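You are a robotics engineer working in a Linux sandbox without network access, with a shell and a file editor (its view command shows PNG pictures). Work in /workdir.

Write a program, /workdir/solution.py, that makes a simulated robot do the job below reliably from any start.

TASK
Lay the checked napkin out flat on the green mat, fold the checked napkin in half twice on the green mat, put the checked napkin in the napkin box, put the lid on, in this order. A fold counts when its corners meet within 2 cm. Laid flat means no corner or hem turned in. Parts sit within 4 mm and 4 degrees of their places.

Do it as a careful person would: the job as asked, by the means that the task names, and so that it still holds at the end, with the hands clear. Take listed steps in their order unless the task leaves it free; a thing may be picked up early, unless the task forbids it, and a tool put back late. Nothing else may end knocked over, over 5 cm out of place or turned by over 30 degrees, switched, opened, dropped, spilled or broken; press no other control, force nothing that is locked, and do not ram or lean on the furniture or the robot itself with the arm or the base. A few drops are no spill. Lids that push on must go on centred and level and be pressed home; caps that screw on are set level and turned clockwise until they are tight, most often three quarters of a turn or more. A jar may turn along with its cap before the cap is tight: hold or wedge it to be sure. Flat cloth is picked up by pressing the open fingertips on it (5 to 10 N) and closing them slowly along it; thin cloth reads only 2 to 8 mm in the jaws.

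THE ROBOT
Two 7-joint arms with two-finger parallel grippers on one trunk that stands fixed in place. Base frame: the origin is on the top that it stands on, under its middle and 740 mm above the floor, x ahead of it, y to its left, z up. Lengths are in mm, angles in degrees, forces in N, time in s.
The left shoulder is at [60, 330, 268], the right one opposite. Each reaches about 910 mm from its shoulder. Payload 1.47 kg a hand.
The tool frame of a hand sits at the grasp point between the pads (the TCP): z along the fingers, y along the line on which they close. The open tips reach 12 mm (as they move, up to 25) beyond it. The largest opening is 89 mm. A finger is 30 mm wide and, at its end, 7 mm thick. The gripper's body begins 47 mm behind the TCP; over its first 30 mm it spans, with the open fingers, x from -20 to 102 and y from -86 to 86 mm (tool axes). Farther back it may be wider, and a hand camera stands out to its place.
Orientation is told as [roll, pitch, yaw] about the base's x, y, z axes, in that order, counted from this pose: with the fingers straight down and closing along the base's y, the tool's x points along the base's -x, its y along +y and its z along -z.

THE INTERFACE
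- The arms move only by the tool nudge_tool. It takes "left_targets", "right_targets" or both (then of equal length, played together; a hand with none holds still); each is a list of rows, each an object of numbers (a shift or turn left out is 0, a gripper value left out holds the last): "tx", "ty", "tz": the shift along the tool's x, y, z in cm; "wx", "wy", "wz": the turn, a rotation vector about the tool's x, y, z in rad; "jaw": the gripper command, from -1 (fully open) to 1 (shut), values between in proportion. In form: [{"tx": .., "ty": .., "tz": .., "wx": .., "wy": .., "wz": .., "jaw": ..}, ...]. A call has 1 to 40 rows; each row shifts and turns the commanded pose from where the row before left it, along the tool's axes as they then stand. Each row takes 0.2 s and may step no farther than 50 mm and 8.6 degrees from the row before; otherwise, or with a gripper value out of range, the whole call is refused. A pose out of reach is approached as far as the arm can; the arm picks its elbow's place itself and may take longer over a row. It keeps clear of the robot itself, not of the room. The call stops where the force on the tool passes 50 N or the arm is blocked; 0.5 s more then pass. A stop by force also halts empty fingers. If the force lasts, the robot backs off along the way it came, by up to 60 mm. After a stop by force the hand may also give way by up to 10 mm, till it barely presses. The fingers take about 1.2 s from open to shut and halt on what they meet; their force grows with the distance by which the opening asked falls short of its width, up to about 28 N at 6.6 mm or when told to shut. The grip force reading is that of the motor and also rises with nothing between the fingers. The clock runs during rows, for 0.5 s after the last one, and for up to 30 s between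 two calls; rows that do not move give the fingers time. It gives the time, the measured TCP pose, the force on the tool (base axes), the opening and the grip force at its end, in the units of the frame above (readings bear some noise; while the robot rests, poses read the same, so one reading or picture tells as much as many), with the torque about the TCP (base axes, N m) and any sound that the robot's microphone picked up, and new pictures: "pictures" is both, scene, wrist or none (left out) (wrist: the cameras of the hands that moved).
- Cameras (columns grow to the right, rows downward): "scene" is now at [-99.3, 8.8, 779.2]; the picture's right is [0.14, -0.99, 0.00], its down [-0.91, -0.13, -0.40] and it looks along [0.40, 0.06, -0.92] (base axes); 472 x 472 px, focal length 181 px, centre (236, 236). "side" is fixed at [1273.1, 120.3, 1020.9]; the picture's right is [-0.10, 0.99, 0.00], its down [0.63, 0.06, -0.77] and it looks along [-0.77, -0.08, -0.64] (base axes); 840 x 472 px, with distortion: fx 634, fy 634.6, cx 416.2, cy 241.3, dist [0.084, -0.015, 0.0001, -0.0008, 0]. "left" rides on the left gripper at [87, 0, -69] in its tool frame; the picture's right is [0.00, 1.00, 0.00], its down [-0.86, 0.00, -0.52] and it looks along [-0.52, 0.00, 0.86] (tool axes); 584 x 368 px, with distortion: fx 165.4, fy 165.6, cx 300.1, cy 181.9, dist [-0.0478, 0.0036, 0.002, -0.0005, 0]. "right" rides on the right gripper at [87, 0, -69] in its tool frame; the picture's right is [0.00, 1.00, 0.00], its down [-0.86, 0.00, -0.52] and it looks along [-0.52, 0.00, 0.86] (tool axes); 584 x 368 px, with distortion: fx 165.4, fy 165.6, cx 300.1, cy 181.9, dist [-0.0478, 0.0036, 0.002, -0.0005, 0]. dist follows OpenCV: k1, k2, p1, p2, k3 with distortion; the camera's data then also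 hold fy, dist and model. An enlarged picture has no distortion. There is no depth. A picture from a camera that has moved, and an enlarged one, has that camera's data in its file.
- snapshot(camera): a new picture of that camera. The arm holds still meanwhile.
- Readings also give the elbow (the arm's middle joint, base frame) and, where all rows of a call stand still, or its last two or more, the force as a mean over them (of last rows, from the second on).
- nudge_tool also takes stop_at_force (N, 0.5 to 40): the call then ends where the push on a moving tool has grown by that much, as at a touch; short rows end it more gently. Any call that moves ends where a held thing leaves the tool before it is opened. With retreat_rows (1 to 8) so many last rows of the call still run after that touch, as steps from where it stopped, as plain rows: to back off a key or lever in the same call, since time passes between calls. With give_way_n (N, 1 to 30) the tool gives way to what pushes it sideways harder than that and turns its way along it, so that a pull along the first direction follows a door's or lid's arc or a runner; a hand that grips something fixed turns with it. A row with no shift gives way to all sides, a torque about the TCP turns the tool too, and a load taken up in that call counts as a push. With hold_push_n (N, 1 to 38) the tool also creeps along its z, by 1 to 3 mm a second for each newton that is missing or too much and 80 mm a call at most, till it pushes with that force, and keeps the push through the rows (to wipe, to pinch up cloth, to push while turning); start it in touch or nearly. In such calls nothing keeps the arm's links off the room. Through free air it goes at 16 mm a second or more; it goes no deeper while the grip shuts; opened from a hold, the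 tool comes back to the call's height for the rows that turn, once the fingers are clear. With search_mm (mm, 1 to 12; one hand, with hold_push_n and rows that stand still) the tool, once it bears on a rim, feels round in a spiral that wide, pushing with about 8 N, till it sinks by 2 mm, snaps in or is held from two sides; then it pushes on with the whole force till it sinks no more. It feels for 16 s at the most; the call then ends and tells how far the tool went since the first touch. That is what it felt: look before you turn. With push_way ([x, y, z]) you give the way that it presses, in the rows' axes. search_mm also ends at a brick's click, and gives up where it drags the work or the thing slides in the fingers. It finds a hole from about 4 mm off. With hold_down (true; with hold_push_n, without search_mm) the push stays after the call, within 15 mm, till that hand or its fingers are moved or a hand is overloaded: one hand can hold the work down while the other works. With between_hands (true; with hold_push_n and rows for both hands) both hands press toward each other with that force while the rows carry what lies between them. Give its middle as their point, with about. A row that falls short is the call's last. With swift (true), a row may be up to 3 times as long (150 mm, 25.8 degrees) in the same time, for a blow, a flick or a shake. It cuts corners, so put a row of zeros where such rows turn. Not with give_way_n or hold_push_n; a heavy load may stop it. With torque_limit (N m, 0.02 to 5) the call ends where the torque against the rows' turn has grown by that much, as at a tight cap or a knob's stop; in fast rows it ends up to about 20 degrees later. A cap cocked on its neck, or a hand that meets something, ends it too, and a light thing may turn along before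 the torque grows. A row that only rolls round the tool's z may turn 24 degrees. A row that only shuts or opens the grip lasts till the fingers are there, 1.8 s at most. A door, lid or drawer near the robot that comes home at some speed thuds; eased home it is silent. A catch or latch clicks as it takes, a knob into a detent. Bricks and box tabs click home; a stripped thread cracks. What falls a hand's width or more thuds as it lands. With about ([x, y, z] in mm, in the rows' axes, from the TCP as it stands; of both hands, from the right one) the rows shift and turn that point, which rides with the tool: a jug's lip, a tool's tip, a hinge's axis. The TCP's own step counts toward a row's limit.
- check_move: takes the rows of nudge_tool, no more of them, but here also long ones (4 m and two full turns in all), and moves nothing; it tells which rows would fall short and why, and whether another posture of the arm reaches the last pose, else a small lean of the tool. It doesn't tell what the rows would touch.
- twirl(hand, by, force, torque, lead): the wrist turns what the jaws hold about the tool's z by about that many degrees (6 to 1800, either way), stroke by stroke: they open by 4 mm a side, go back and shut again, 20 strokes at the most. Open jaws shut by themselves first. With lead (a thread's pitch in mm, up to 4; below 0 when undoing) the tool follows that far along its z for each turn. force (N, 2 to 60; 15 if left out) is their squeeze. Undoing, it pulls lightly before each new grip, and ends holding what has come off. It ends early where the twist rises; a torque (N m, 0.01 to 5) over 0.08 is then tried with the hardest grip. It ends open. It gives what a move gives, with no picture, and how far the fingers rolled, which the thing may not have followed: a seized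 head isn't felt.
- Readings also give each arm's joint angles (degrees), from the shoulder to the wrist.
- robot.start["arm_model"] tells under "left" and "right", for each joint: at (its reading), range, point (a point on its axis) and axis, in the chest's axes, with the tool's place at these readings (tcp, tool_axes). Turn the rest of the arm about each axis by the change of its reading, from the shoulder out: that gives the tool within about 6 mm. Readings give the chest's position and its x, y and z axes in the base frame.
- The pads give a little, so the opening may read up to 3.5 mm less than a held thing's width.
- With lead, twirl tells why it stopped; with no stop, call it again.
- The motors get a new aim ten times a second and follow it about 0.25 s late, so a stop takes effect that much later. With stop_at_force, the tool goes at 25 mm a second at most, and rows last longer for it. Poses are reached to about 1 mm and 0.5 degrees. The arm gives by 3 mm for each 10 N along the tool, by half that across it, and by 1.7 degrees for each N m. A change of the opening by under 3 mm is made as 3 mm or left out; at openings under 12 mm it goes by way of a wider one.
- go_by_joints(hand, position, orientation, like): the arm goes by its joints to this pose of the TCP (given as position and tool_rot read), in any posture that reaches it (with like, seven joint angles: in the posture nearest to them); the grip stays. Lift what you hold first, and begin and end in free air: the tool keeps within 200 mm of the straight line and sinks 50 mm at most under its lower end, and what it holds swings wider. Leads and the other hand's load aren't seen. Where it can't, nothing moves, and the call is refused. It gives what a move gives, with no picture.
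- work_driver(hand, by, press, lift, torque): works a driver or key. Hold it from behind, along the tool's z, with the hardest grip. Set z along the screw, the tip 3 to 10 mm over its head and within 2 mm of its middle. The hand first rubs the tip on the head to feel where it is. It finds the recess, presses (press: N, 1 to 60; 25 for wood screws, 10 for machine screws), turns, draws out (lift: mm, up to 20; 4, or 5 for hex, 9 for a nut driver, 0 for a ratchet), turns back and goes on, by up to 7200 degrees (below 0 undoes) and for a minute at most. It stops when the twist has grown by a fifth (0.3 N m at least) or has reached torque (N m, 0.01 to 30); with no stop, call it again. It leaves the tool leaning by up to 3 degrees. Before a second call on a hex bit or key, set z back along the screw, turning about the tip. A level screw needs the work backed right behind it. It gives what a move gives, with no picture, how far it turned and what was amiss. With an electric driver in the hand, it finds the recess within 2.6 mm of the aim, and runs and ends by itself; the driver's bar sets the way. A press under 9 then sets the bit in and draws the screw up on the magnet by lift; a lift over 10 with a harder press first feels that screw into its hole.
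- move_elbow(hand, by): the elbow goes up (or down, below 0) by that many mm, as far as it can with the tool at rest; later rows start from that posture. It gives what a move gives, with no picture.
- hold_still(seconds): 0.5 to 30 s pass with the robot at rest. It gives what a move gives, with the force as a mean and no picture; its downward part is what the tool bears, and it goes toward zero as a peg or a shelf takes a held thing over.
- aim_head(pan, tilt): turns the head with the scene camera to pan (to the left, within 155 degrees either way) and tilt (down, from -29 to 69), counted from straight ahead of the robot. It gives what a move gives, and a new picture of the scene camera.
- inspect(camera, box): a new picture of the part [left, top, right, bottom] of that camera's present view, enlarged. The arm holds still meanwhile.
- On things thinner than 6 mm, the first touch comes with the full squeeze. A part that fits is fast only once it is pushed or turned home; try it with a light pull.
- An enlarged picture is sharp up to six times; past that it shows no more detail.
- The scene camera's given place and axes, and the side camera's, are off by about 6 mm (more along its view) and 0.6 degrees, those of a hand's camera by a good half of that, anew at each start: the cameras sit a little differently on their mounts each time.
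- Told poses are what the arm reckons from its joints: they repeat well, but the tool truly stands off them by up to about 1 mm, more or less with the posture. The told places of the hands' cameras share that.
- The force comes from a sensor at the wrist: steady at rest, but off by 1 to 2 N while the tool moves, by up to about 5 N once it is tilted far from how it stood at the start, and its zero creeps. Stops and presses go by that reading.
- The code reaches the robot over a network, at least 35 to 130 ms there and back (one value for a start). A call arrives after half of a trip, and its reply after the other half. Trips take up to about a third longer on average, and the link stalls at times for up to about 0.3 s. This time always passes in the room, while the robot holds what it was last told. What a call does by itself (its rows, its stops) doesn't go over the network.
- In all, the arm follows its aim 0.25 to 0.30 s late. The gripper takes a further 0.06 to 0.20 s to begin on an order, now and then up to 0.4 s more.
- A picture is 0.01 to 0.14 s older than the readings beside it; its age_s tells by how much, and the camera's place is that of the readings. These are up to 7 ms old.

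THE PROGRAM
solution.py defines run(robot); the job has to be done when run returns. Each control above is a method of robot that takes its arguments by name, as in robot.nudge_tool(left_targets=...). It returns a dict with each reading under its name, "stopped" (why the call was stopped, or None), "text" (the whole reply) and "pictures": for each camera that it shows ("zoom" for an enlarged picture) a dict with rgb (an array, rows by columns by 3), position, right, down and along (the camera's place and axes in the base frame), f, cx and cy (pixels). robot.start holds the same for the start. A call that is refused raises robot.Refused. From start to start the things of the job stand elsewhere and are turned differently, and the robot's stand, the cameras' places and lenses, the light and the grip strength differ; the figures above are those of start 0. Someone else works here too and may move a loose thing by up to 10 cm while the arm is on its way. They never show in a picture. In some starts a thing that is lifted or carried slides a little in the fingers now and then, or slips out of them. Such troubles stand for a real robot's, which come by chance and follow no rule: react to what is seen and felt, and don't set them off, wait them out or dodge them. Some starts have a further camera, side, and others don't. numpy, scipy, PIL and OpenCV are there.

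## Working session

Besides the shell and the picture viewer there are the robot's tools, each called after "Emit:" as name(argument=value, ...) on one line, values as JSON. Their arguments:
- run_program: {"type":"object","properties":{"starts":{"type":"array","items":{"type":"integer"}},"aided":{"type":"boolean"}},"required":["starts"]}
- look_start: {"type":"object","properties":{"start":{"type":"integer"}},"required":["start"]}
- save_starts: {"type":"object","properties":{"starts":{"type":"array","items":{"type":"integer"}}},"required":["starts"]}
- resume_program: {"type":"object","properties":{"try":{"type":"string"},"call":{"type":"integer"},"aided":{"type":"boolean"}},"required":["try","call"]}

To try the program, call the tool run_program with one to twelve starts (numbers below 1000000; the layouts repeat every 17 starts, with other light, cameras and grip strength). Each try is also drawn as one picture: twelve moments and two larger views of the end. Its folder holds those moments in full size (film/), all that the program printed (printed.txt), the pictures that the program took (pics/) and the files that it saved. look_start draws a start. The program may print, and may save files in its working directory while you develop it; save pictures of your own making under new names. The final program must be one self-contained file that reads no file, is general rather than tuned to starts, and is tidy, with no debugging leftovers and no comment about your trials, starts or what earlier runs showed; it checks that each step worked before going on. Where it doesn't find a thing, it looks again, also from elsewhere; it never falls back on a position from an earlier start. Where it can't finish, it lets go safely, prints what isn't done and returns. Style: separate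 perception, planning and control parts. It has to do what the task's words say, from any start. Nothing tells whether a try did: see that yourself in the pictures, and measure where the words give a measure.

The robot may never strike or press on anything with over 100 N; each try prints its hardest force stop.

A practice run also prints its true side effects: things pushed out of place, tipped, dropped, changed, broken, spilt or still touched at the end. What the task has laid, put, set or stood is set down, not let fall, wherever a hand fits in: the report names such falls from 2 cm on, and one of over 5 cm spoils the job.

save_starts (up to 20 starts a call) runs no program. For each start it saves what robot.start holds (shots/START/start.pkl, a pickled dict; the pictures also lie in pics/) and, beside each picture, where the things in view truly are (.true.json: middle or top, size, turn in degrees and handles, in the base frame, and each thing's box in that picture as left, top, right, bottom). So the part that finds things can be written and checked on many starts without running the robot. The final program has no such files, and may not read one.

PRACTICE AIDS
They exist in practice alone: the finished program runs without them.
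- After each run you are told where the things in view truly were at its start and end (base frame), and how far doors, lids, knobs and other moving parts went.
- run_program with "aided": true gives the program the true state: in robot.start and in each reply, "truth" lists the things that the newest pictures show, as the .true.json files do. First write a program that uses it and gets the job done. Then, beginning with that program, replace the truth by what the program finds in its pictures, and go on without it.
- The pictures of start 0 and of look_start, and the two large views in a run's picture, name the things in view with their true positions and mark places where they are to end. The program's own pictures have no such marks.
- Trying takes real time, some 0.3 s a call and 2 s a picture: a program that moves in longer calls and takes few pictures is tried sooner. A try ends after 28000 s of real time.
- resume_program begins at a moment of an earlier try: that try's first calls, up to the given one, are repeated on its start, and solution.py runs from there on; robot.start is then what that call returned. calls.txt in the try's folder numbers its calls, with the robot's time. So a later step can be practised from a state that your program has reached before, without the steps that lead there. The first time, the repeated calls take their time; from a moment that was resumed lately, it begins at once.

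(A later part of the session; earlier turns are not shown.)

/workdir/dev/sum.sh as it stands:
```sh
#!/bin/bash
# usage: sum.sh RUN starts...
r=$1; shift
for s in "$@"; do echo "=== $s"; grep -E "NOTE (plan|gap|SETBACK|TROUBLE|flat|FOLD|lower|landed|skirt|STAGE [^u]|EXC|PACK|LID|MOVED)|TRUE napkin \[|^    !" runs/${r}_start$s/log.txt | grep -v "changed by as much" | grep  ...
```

View /workdir/v/m0.png

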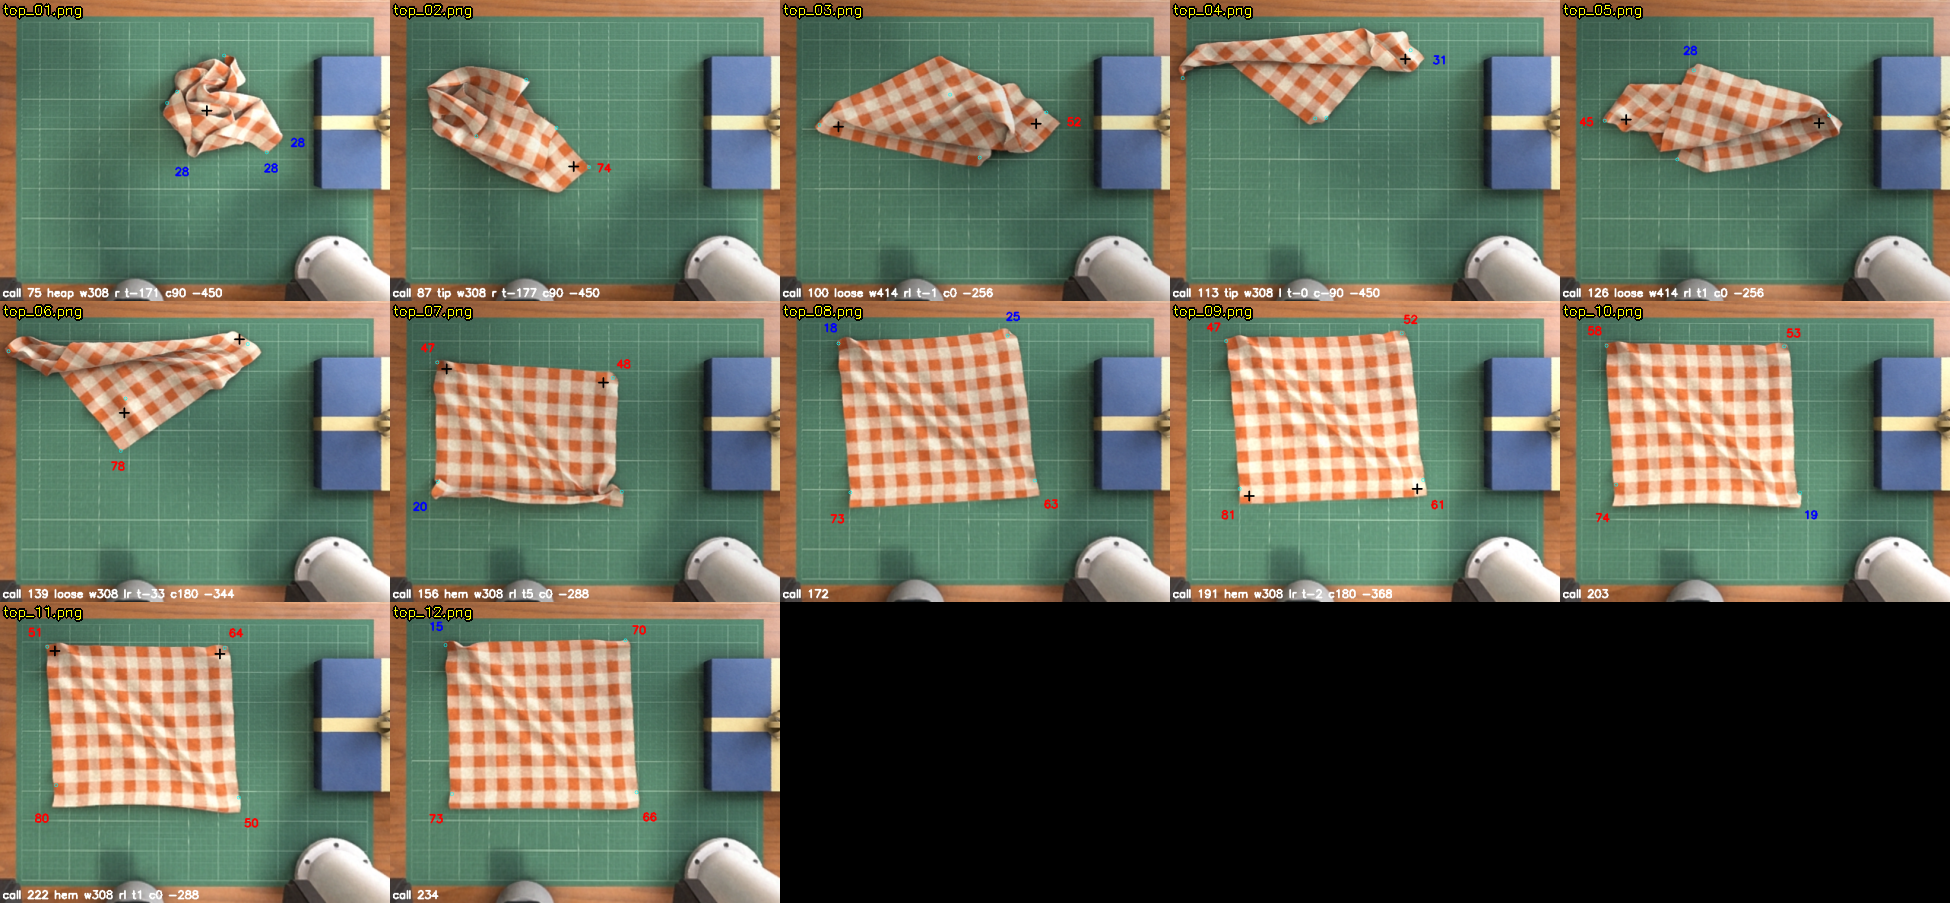

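View /workdir/v/m1.png

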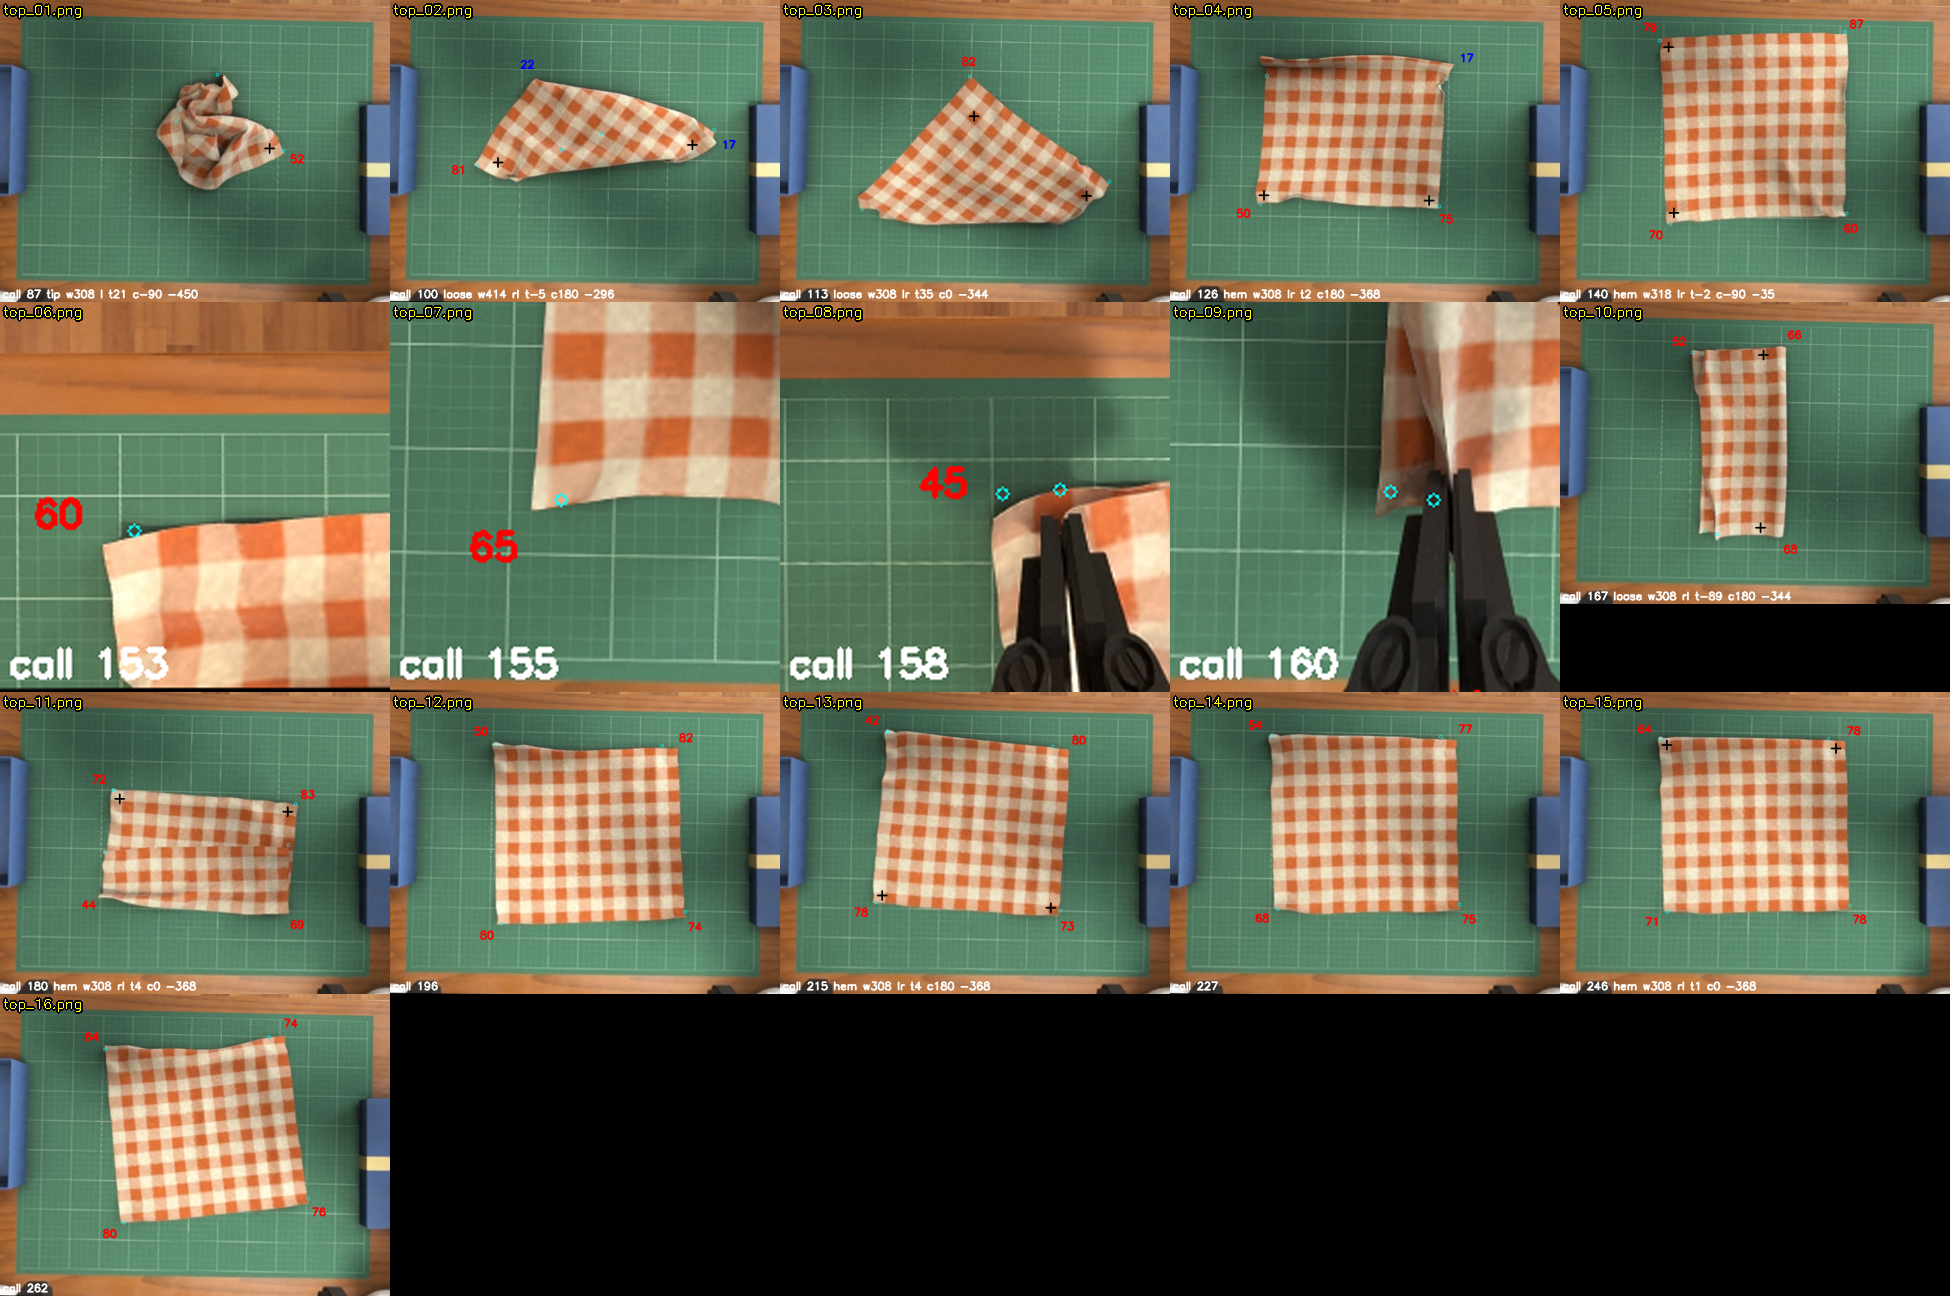

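View /workdir/v/m4.png

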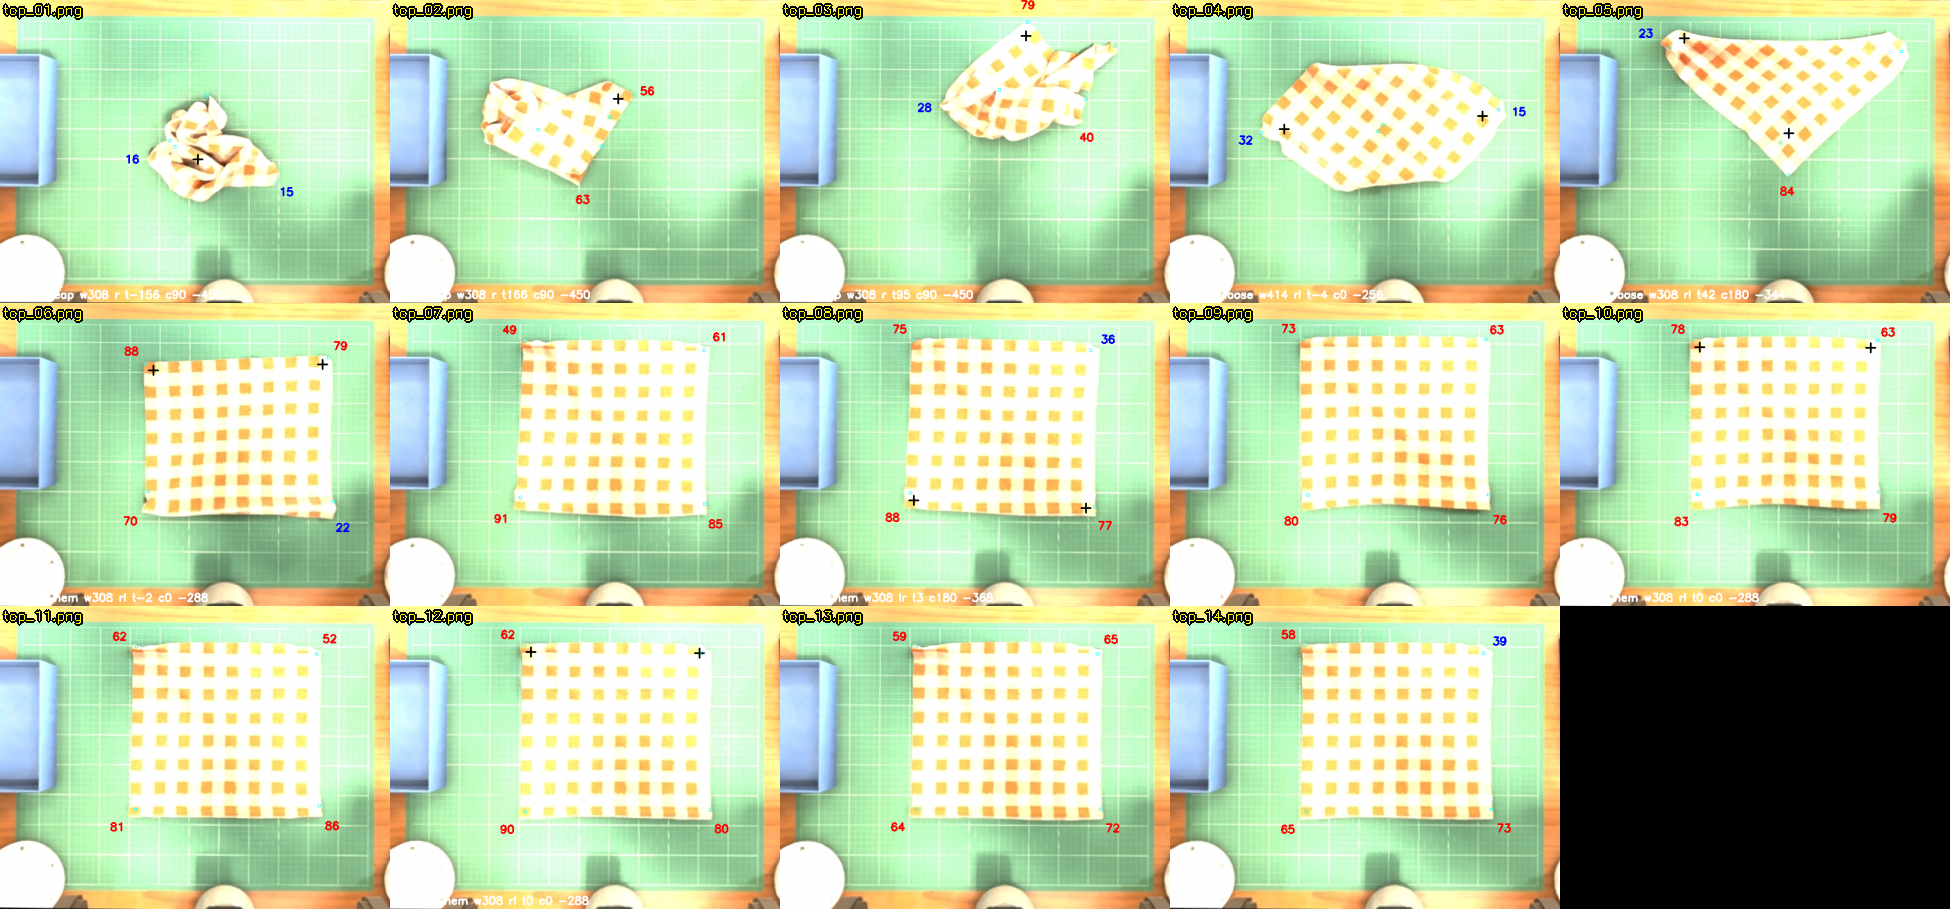

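```bash
cd /workdir; dev/sum.sh 027 5 8 9 12 15 | cut -c1-125 | grep -v "^gap 0.0" | awk '!(/^   T/ && p~/^   T/ && substr($0,1,12)==substr(p,1,12)) {print} {p=$0}' | grep -v "plan sweep"
```

```text
=== 5
   T [[507,-119,2],[511,0,1],[505,-35,13],[332,-116,1]] open 0.21 top 63.0 d [119,37,191,175,85,213]
flat? [164.6 194.6 141.6 117.8] stray 22.5 short [ 3.  13.2  4.6 26.3] skew 74.7 share 0.24
plan heap w308 l t-23 c-90 -450
   T [[481,-146,1],[458,-22,1],[458,-165,15],[286,-134,1]] open 0.25 top 44.0 d [126,144,175,195,33,205]
flat? [106.2 170.3 163.7 256.7] stray 23.2 short [ 1.2 18.1 10.9  6.3] skew 42.9 share 0.29
plan tip w308 r t28 c90 -450
   T [[376,-3,1],[433,169,1],[391,47,2],[466,-173,1]] open 0.45 top 32.0 d [181,129,232,192,52,344]
flat? [234.8 250.3 457.  118.8] stray 34.1 short [16.  14.  92.5 19.9] skew 110.0 share 0.49
plan loose w414 rl t80 c90 -256
gap 304.3 -> 327.9
   T [[399,-23,1],[208,124,10],[353,-71,6],[564,106,1]] open 0.5 top 21.0 d [241,243,275,209,67,357]
flat? [274.  356.9 220.2 265.2] stray 23.0 short [13.9  1.3 69.7  3.2] skew 252.7 share 0.55
plan loose w308 rl t55 c0 -344
gap 219.9 -> 242.5
   T [[288,195,7],[311,-99,26],[597,-72,1],[537,196,1]] open 0.83 top 26.0 d [296,288,275,249,408,372]
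flat? [312.6 283.2 306.5 266.2] stray 19.0 short [ 0.7 11.2 14.4  7.8] skew 8.3 share 0.9
plan hem w308 lr t-2 c180 -368
gap 279.6 -> 280.4
   T [[249,151,1],[245,-152,14],[552,-157,4],[553,154,1]] open 0.96 top 14.0 d [303,307,311,304,432,434]
flat? [314.4 316.9 313.3 315.3] stray 3.7 short [3.2 0.4 4.9 3.7] skew 10.3 share 1.05
plan hem w316 lr t-0 c90 -35
   T [[239,-93,8],[240,94,145],[545,92,132],[537,-95,14]] open 0.63 top 145.0 d [232,305,221,298,378,376]
lower left [231.8 -97.5] guess [231.8 -77. ]
lower right [ 544.7 -109.5] guess [548.2 -77. ]
   T [[238,-93,8],[240,-56,32],[544,-67,17],[537,-100,14]] open 0.51 top 32.0 d [44,305,34,299,307,301]
lower left [175.3 -76. ] guess [231.8 -97.5]
SETBACK round a lower corner is not to be seen
   T [[237,-93,8],[244,-68,23],[543,-82,3],[537,-100,15]] open 0.51 top 23.0 d [30,300,22,300,306,295]
flat? [314.  167.8 326.1 160.7] stray 4.5 short [0.9 6.8 5.1 3.1] skew 4.6 share 0.56
plan loose w308 rl t-88 c0 -344
gap 297.9 -> 292.0
   T [[335,154,8],[445,144,21],[432,-157,2],[332,-150,14]] open 0.64 top 25.0 d [111,302,101,304,326,315]
flat? [216.4 315.3 201.7 320.5] stray 9.0 short [ 8.9  9.4 10.1  3.4] skew 2.6 share 0.7
plan loose w308 lr t0 c180 -344
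gap 280.4 -> 279.4
   T [[252,146,1],[522,147,1],[520,-160,12],[240,-149,9]] open 0.88 top 24.0 d [270,307,280,295,407,409]
flat? [294.6 317.6 273.5 320.9] stray 8.0 short [10.9  5.5  6.1  1.9] skew 8.8 share 0.96
plan hem w308 rl t-0 c0 -368
gap 285.6 -> 280.6
   T [[223,165,6],[511,144,1],[520,-151,11],[272,-118,1]] open 0.93 top 16.0 d [289,295,250,287,434,355]
flat? [297.5 317.1 315.1 322.3] stray 17.1 short [21.1  3.9 11.4  9.4] skew 25.4 share 1.03
   T [[220,166,4],[515,147,1],[519,-152,10],[272,-118,1]] open 0.94 top 15.0 d [296,299,249,289,437,360]
flat? [294.2 320.  316.3 321.9] stray 16.7 short [20.   2.7 11.7  8.5] skew 23.8 share 1.03
plan hem w308 rl t1 c0 -368
gap 285.4 -> 281.1
   T [[231,172,4],[522,146,1],[521,-153,11],[266,-108,1]] open 0.95 top 15.0 d [292,299,259,282,436,361]
TROUBLE dev time cap
=== 8
   T [[463,-90,1],[407,15,1],[423,-12,23],[300,-149,12]] open 0.18 top 57.0 d [119,38,184,174,90,196]
flat? [153.8 178.1 157.8 102.8] stray 22.2 short [ 8.7  3.5  2.2 27.3] skew 71.8 share 0.21
plan heap w308 r t-156 c90 -450
   T [[241,136,2],[294,45,1],[343,134,15],[316,77,1]] open 0.22 top 48.0 d [105,103,65,95,103,39]
flat? [117.  223.7 161.1 148.9] stray 16.2 short [18.3  2.  13.4 13.5] skew 58.9 share 0.26
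plan tip w308 l t5 c-90 -450
   T [[384,58,1],[362,-224,1],[383,-36,1],[348,201,1]] open 0.53 top 29.0 d [283,189,240,147,94,425]
flat? [357.8 142.8 420.9 288.4] stray 53.1 short [  9.5  19.4   2.6 131.1] skew 243.4 share 0.6
plan loose w414 rl t-2 c180 -296
gap 347.9 -> 378.2
   T [[338,5,1],[253,-224,1],[453,0,1],[240,210,1]] open 0.62 top 21.0 d [244,300,299,227,115,434]
flat? [302.6 337.5 330.  196.8] stray 20.7 short [ 5.2 35.5  1.1 31.3] skew 223.8 share 0.69
plan loose w308 lr t39 c0 -304
gap 238.2 -> 252.9
   T [[229,-113,7],[513,-130,1],[514,153,5],[245,195,1]] open 0.82 top 29.0 d [285,283,272,308,390,421]
flat? [275.8 302.3 277.4 315. ] stray 13.1 short [0.9 2.1 8.6 3.4] skew 13.9 share 0.91
plan hem w308 lr t3 c180 -368
gap 284.0 -> 281.5
   T [[225,-150,10],[537,-144,1],[523,163,1],[218,146,1]] open 0.95 top 12.0 d [312,307,305,296,432,431]
flat? [307.5 308.1 319.2 313.7] stray 4.9 short [1.5 1.2 2.9 7.5] skew 6.2 share 1.03
plan hem w313 lr t-0 c90 -35
   T [[210,93,131],[518,92,136],[501,-75,1],[199,-111,9]] open 0.64 top 142.0 d [308,215,304,238,360,399]
lower left [ 189.9 -113.5] guess [201.9 -77. ]
lower right [ 499.6 -107.5] guess [515.1 -77. ]
   T [[195,-71,16],[501,-65,22],[500,-70,1],[197,-117,9]] open 0.48 top 27.0 d [306,22,307,47,305,309]
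lower left [139.4 -97. ] guess [ 189.9 -113.5]
SETBACK round a lower corner is not to be seen
   T [[195,-83,5],[503,-77,9],[500,-70,1],[196,-117,9]] open 0.49 top 19.0 d [308,11,308,34,305,310]
flat? [176.  319.2 151.8 314.7] stray 5.6 short [0.6 9.1 1.2 2.1] skew 27.8 share 0.55
plan loose w308 lr t-94 c180 -344
gap 282.0 -> 282.2
   T [[241,151,17],[221,-148,10],[428,-40,32],[217,145,6]] open 0.46 top 32.0 d [300,235,282,27,268,293]
flat? [345.3 234.6 230.2 133. ] stray 38.4 short [10.7 18.5 27.6  0.6] skew 20.4 share 0.51
plan loose w308 rl t-1 c180 -344
gap 278.6 -> 281.6
   T [[238,162,3],[443,139,3],[469,173,1],[219,148,3]] open 0.34 top 32.0 d [206,43,251,24,231,224]
flat? [295.3 177.3 255.7 113.1] stray 18.9 short [ 3.1 28.   3.  21.9] skew 97.9 share 0.38
plan tip w308 r t127 c90 -450
   T [[366,-121,4],[418,134,1],[303,198,1],[407,-72,1]] open 0.33 top 30.0 d [260,132,289,64,325,206]
flat? [129.1 203.3 189.  389.5] stray 22.5 short [25.3 10.7  2.4 47. ] skew 123.7 share 0.37
plan loose w400 rl t-3 c180 -296
gap 276.3 -> 303.2
   T [[262,-174,1],[363,87,13],[279,224,11],[419,-29,19]] open 0.53 top 25.0 d [280,161,289,214,398,129]
flat? [462.6 269.2 174.8 180.8] stray 37.3 short [61.6 32.  15.  14.6] skew 47.6 share 0.59
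plan tip w308 r t7 c90 -450
   T [[387,-203,14],[365,8,1],[369,221,6],[420,-70,24]] open 0.35 top 26.0 d [213,213,296,137,424,98]
TROUBLE dev time cap
=== 9
   T [[401,-113,1],[350,-38,0],[375,-25,16],[212,-136,1]] open 0.21 top 63.0 d [91,32,198,190,93,169]
flat? [150.  194.9 138.8 137.4] stray 22.5 short [18.1  3.2  1.1 20.6] skew 23.4 share 0.24
plan heap w308 r t-156 c90 -450
   T [[335,140,1],[301,56,1],[336,124,4],[358,124,2]] open 0.22 top 50.0 d [91,77,22,28,16,89]
flat? [129.4 216.6 135.  171.6] stray 20.4 short [12.2  5.5 14.8 15.4] skew 51.4 share 0.25
plan tip w308 r t-108 c90 -450
   T [[314,126,1],[260,62,6],[394,-141,2],[424,-59,1]] open 0.4 top 32.0 d [84,243,87,215,279,204]
flat? [274.9 158.1 302.8 190.7] stray 24.9 short [12.  15.3 12.3 37.3] skew 153.9 share 0.45
plan loose w308 rl t72 c90 -322
gap 254.8 -> 276.3
   T [[234,119,1],[182,42,6],[468,-31,1],[487,191,3]] open 0.64 top 24.0 d [93,295,223,263,278,339]
flat? [298.8 274.2 328.2 166.8] stray 14.1 short [ 0.2  3.2 24.1  5.2] skew 33.3 share 0.72
plan loose w308 rl t10 c0 -304
gap 217.8 -> 244.3
   T [[298,149,16],[230,-111,7],[509,-130,1],[478,148,14]] open 0.69 top 31.0 d [269,280,280,180,350,359]
flat? [277.3 284.6 268.5 247.5] stray 22.2 short [ 2.5  1.9  3.2 10.6] skew 6.7 share 0.78
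plan hem w308 lr t-85 c180 -368
gap 251.7 -> 277.8
   T [[536,144,7],[224,144,6],[229,-161,14],[535,-162,6]] open 0.98 top 14.0 d [312,305,306,306,433,436]
flat? [315.2 311.8 320.8 309.5] stray 4.6 short [0.9 4.5 4.5 1.7] skew 1.0 share 1.05
plan hem w312 lr t-0 c-90 -35
    ! stopped in row 1 (right hand): the held thing left the tool
   T [[517,-93,142],[214,-93,133],[208,104,1],[516,79,1]] open 0.63 top 144.0 d [303,237,309,222,393,372]
lower left [510.2  91. ] guess [516.2  77. ]
lower right [205.8 113. ] guess [203.8  77. ]
   T [[511,49,29],[210,69,18],[209,110,1],[516,79,1]] open 0.52 top 31.0 d [302,44,309,41,309,307]
lower left [508.2  87.5] guess [510.2  91. ]
lower right [137.8  87. ] guess [205.8 113. ]
SETBACK round a lower corner is not to be seen
   T [[511,56,17],[209,81,4],[210,112,1],[516,79,1]] open 0.53 top 20.0 d [303,31,308,28,307,307]
flat? [325.1 174.7 315.3 169.2] stray 6.1 short [5.2 7.3 8.4 6.4] skew 7.5 share 0.58
plan loose w308 lr t-84 c180 -344
gap 296.1 -> 288.8
   T [[313,-157,13],[332,146,3],[345,186,1],[415,-116,1]] open 0.54 top 26.0 d [304,42,310,111,345,275]
flat? [327.7 203.3 310.9 163.1] stray 15.0 short [17.2 10.8  7.  10.1] skew 38.1 share 0.61
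plan loose w308 rl t-13 c0 -304
gap 279.8 -> 282.4
   T [[226,-159,1],[230,153,9],[503,160,1],[507,-152,1]] open 0.89 top 22.0 d [312,273,312,281,422,412]
flat? [319.2 293.1 315.6 285.1] stray 9.0 short [2.5 5.9 7.9 2.1] skew 2.0 share 0.97
plan hem w308 lr t0 c180 -368
gap 288.7 -> 283.8
   T [[222,-153,1],[227,152,10],[536,148,1],[523,-166,1]] open 0.97 top 12.0 d [305,309,314,301,435,435]
flat? [320.8 323.2 311.2 313.1] stray 9.1 short [9.4 7.8 2.4 1.6] skew 5.4 share 1.06
   T [[216,-154,1],[228,154,10],[534,148,1],[520,-166,1]] open 0.97 top 10.0 d [308,306,314,304,439,433]
flat? [317.1 323.9 311.2 314.8] stray 4.7 short [5.9 7.1 4.5 0.8] skew 1.3 share 1.06
plan hem w311 lr t1 c-90 -35
    ! stopped in row 1 (right hand): the held thing left the tool
   T [[197,84,15],[212,-93,128],[515,-93,131],[493,70,1]] open 0.61 top 145.0 d [211,303,210,297,382,349]
lower left [492.1  91.5] guess [515.6  77. ]
lower right [188.4  91. ] guess [204.4  77. ]
   T [[195,97,15],[194,48,15],[494,49,18],[488,85,1]] open 0.5 top 32.0 d [49,300,40,294,303,297]
lower left [488.1  81.5] guess [492.1  91.5]
lower right [178.4 101. ] guess [188.4  91. ]
landed [331.6  64.3] [-0.1 -1. ]
   T [[184,118,11],[184,74,1],[486,55,3],[494,89,3]] open 0.51 top 19.0 d [45,303,35,311,309,310]
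   T [[185,120,10],[184,81,3],[486,71,5],[494,92,3]] open 0.51 top 16.0 d [40,302,23,310,305,310]
   T [[180,116,20],[183,80,8],[485,82,5],[493,93,3]] open 0.51 top 20.0 d [38,302,14,314,307,310]
STAGE folded once call 261
FOLD 1 [326.1 164.1 321.  167.5] 4.8 [3.8 2.6 1.9 0.9]
plan hem w165 rl t4 c180 -35
    ! stopped in row 1 (left hand): the held thing left the tool
SETBACK round the fingers are empty
   T [[180,123,10],[182,86,4],[477,80,3],[488,82,4]] open 0.5 top 19.0 d [38,295,11,311,300,306]
TROUBLE dev time cap
=== 12
   T [[325,-36,7],[257,25,1],[266,30,20],[156,-124,1]] open 0.21 top 59.0 d [92,22,190,191,89,180]
flat? [173.6 213.3 156.4  82.8] stray 20.4 short [10.1 15.5 16.9 19.2] skew 69.5 share 0.23
plan heap w308 r t-160 c90 -450
   T [[243,-25,1],[256,41,7],[295,140,29],[305,10,1]] open 0.32 top 43.0 d [68,109,133,71,175,58]
flat? [179.9 184.8 184.2 211.2] stray 30.7 short [ 6.6  3.7 32.7 47.8] skew 52.1 share 0.36
plan tip w308 r t126 c90 -450
   T [[404,178,1],[295,36,29],[188,1,3],[331,41,1]] open 0.29 top 69.0 d [181,116,149,155,279,46]
flat? [167.7 210.7 123.9 261.1] stray 35.0 short [34.8 26.2  3.7  3.5] skew 98.6 share 0.32
plan tip w308 r t62 c90 -450
   T [[328,220,3],[273,-11,3],[358,-196,2],[236,-4,2]] open 0.42 top 27.0 d [237,204,227,242,417,38]
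flat? [248.  199.2 467.4 129.8] stray 21.9 short [ 8.7  2.2 37.  18. ] skew 14.7 share 0.45
plan loose w414 rl t-7 c0 -256
gap 346.3 -> 383.9
   T [[413,220,9],[356,-4,3],[414,-223,1],[296,-2,1]] open 0.43 top 20.0 d [231,227,251,251,443,60]
flat? [  9.5 269.9 611.2 405.5] stray 73.9 short [ 5.7  0.7 94.5 82.9] skew 135.6 share 0.46
plan loose w308 lr t-30 c180 -344
gap 229.3 -> 273.9
   T [[415,199,1],[415,-89,33],[211,-146,1],[215,163,11]] open 0.76 top 33.0 d [290,214,309,203,401,322]
flat? [317.5 272.8 311.5 242.8] stray 13.5 short [ 2.4 10.3 18.8  4.4] skew 37.6 share 0.85
plan hem w308 rl t-3 c0 -288
gap 275.0 -> 272.9
   T [[455,144,1],[471,-145,10],[218,-187,1],[205,125,5]] open 0.86 top 14.0 d [290,257,312,251,407,379]
flat? [321.7 276.3 310.9 287. ] stray 13.6 short [4.9 4.7 5.1 4.6] skew 27.2 share 0.94
   T [[453,146,1],[474,-157,10],[219,-186,1],[205,127,3]] open 0.87 top 10.0 d [304,257,313,249,406,391]
flat? [321.8 283.3 313.9 283.7] stray 8.8 short [3.8 4.8 0.7 4.1] skew 18.6 share 0.96
plan hem w308 lr t-3 c180 -368
gap 290.6 -> 284.9
   T [[443,161,1],[448,-145,13],[190,-162,1],[208,149,7]] open 0.85 top 17.0 d [306,259,312,235,410,380]
flat? [314.5 277.7 316.4 277. ] stray 8.1 short [0.3 0.4 1.  4.8] skew 9.6 share 0.93
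   T [[441,159,1],[443,-146,11],[186,-161,3],[211,148,8]] open 0.84 top 15.0 d [305,258,310,230,409,375]
flat? [315.8 274.2 316.1 274.8] stray 5.3 short [0.5 2.9 0.4 7.1] skew 14.9 share 0.92
plan hem w308 rl t-0 c0 -288
gap 284.5 -> 281.9
   T [[449,146,2],[450,-149,9],[190,-170,1],[200,142,3]] open 0.88 top 17.0 d [295,261,312,249,409,384]
flat? [320.4 288.7 316.3 283.9] stray 9.8 short [ 2.4  6.  12.7  3.8] skew 6.8 share 0.96
   T [[450,148,1],[455,-154,6],[192,-168,1],[201,143,3]] open 0.88 top 11.0 d [302,263,311,249,408,391]
flat? [320.8 290.  319.4 281.2] stray 6.8 short [1.7 8.2 6.7 3.8] skew 9.5 share 0.97
plan hem w308 lr t-0 c180 -368
gap 289.2 -> 281.1
   T [[445,159,1],[449,-146,7],[189,-164,2],[211,148,8]] open 0.85 top 17.0 d [305,261,313,234,412,378]
TROUBLE dev time cap
=== 15
   T [[619,-196,7],[552,-105,1],[579,-123,8],[471,-268,2]] open 0.21 top 64.0 d [113,33,181,165,83,182]
flat? [168.6 195.9 152.1 105.5] stray 19.7 short [ 4.7 31.2  4.8 24. ] skew 81.3 share 0.23
plan tip w308 r t-126 c90 -450
   T [[387,-130,1],[492,-317,4],[498,-154,1],[428,71,1]] open 0.42 top 34.0 d [214,163,236,205,114,393]
flat? [225.2 152.  446.4 209.3] stray 24.0 short [12.  26.5 11.1 53.1] skew 69.8 share 0.47
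plan loose w414 rl t-5 c0 -296
gap 320.3 -> 363.9
   T [[353,-155,14],[565,-317,3],[420,-110,1],[515,101,1]] open 0.57 top 31.0 d [267,253,231,303,82,421]
flat? [310.2 294.2 196.5 343.4] stray 20.1 short [ 0.5 40.2  5.7 45.5] skew 232.2 share 0.62
plan loose w308 rl t29 c180 -304
gap 228.9 -> 231.8
   T [[269,-240,16],[528,-301,6],[547,10,1],[264,19,1]] open 0.81 top 25.0 d [266,312,283,259,374,415]
flat? [255.8 317.9 281.3 303.7] stray 14.6 short [4.8 3.4 2.7 0.6] skew 22.1 share 0.89
plan hem w308 rl t3 c0 -368
gap 284.4 -> 282.4
   T [[319,-236,20],[614,-246,1],[612,62,2],[361,45,1]] open 0.95 top 20.0 d [296,308,252,285,418,386]
flat? [308.4 314.7 318.3 309.8] stray 23.3 short [ 3.8  4.3  8.5 32. ] skew 5.5 share 1.02
   T [[314,-239,14],[618,-247,1],[615,63,1],[364,39,1]] open 0.95 top 14.0 d [304,310,252,283,427,383]
flat? [312.9 310.6 314.9 314.8] stray 23.4 short [33.1  1.1  2.8  5.9] skew 5.0 share 1.03
plan hem w308 rl t-0 c0 -368
gap 285.9 -> 280.8
   T [[315,-243,19],[613,-246,1],[614,55,1],[327,46,1]] open 0.94 top 19.0 d [299,301,287,290,423,409]
flat? [316.2 307.3 311.1 316.9] stray 12.8 short [17.7  2.6  4.5  4.2] skew 6.3 share 1.03
   T [[312,-245,14],[617,-248,1],[617,55,1],[324,50,1]] open 0.95 top 14.0 d [305,303,293,296,428,418]
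flat? [308.9 310.1 315.4 320. ] stray 12.1 short [ 1.1  1.9  2.9 16.7] skew 8.6 share 1.04
plan hem w308 rl t0 c0 -368
gap 279.1 -> 281.1
   T [[315,-240,18],[613,-248,1],[613,60,2],[324,54,1]] open 0.96 top 18.0 d [299,308,289,295,423,418]
flat? [309.7 312.9 315.7 319.1] stray 11.6 short [ 2.   4.8  4.3 16.4] skew 11.5 share 1.04
   T [[311,-242,14],[616,-249,1],[617,60,1],[324,55,1]] open 0.96 top 14.0 d [305,309,293,298,430,422]
flat? [310.8 316.2 315.4 318.8] stray 11.3 short [ 0.7  2.6  3.5 15.5] skew 10.6 share 1.05
plan hem w308 lr t-0 c180 -328
gap 287.7 -> 280.6
   T [[282,-274,11],[584,-268,1],[572,45,1],[283,27,1]] open 0.96 top 12.0 d [302,313,290,301,431,421]
flat? [313.9 312.3 320.6 315.7] stray 10.3 short [11.9  1.2  5.6  4.6] skew 7.1 share 1.05
plan hem w324 rl t88 c-90 -35
   T [[581,30,1],[576,-169,133],[267,-169,132],[273,15,13]] open 0.67 top 143.0 d [239,309,219,309,394,374]
lower right [579.   35.5] guess [585.   1.]
lower left [268.5  37. ] guess [261.   1.]
   T [[581,30,1],[576,-8,19],[266,-5,17],[272,19,13]] open 0.51 top 29.0 d [42,310,25,309,317,305]
lower right [575.5  34. ] guess [579.   35.5]
lower left [212.    9.5] guess [268.5  37. ]
SETBACK round a lower corner is not to be seen
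   T [[580,32,1],[578,4,11],[268,4,4],[272,18,12]] open 0.52 top 20.0 d [30,310,17,309,313,306]
TROUBLE dev time cap
```

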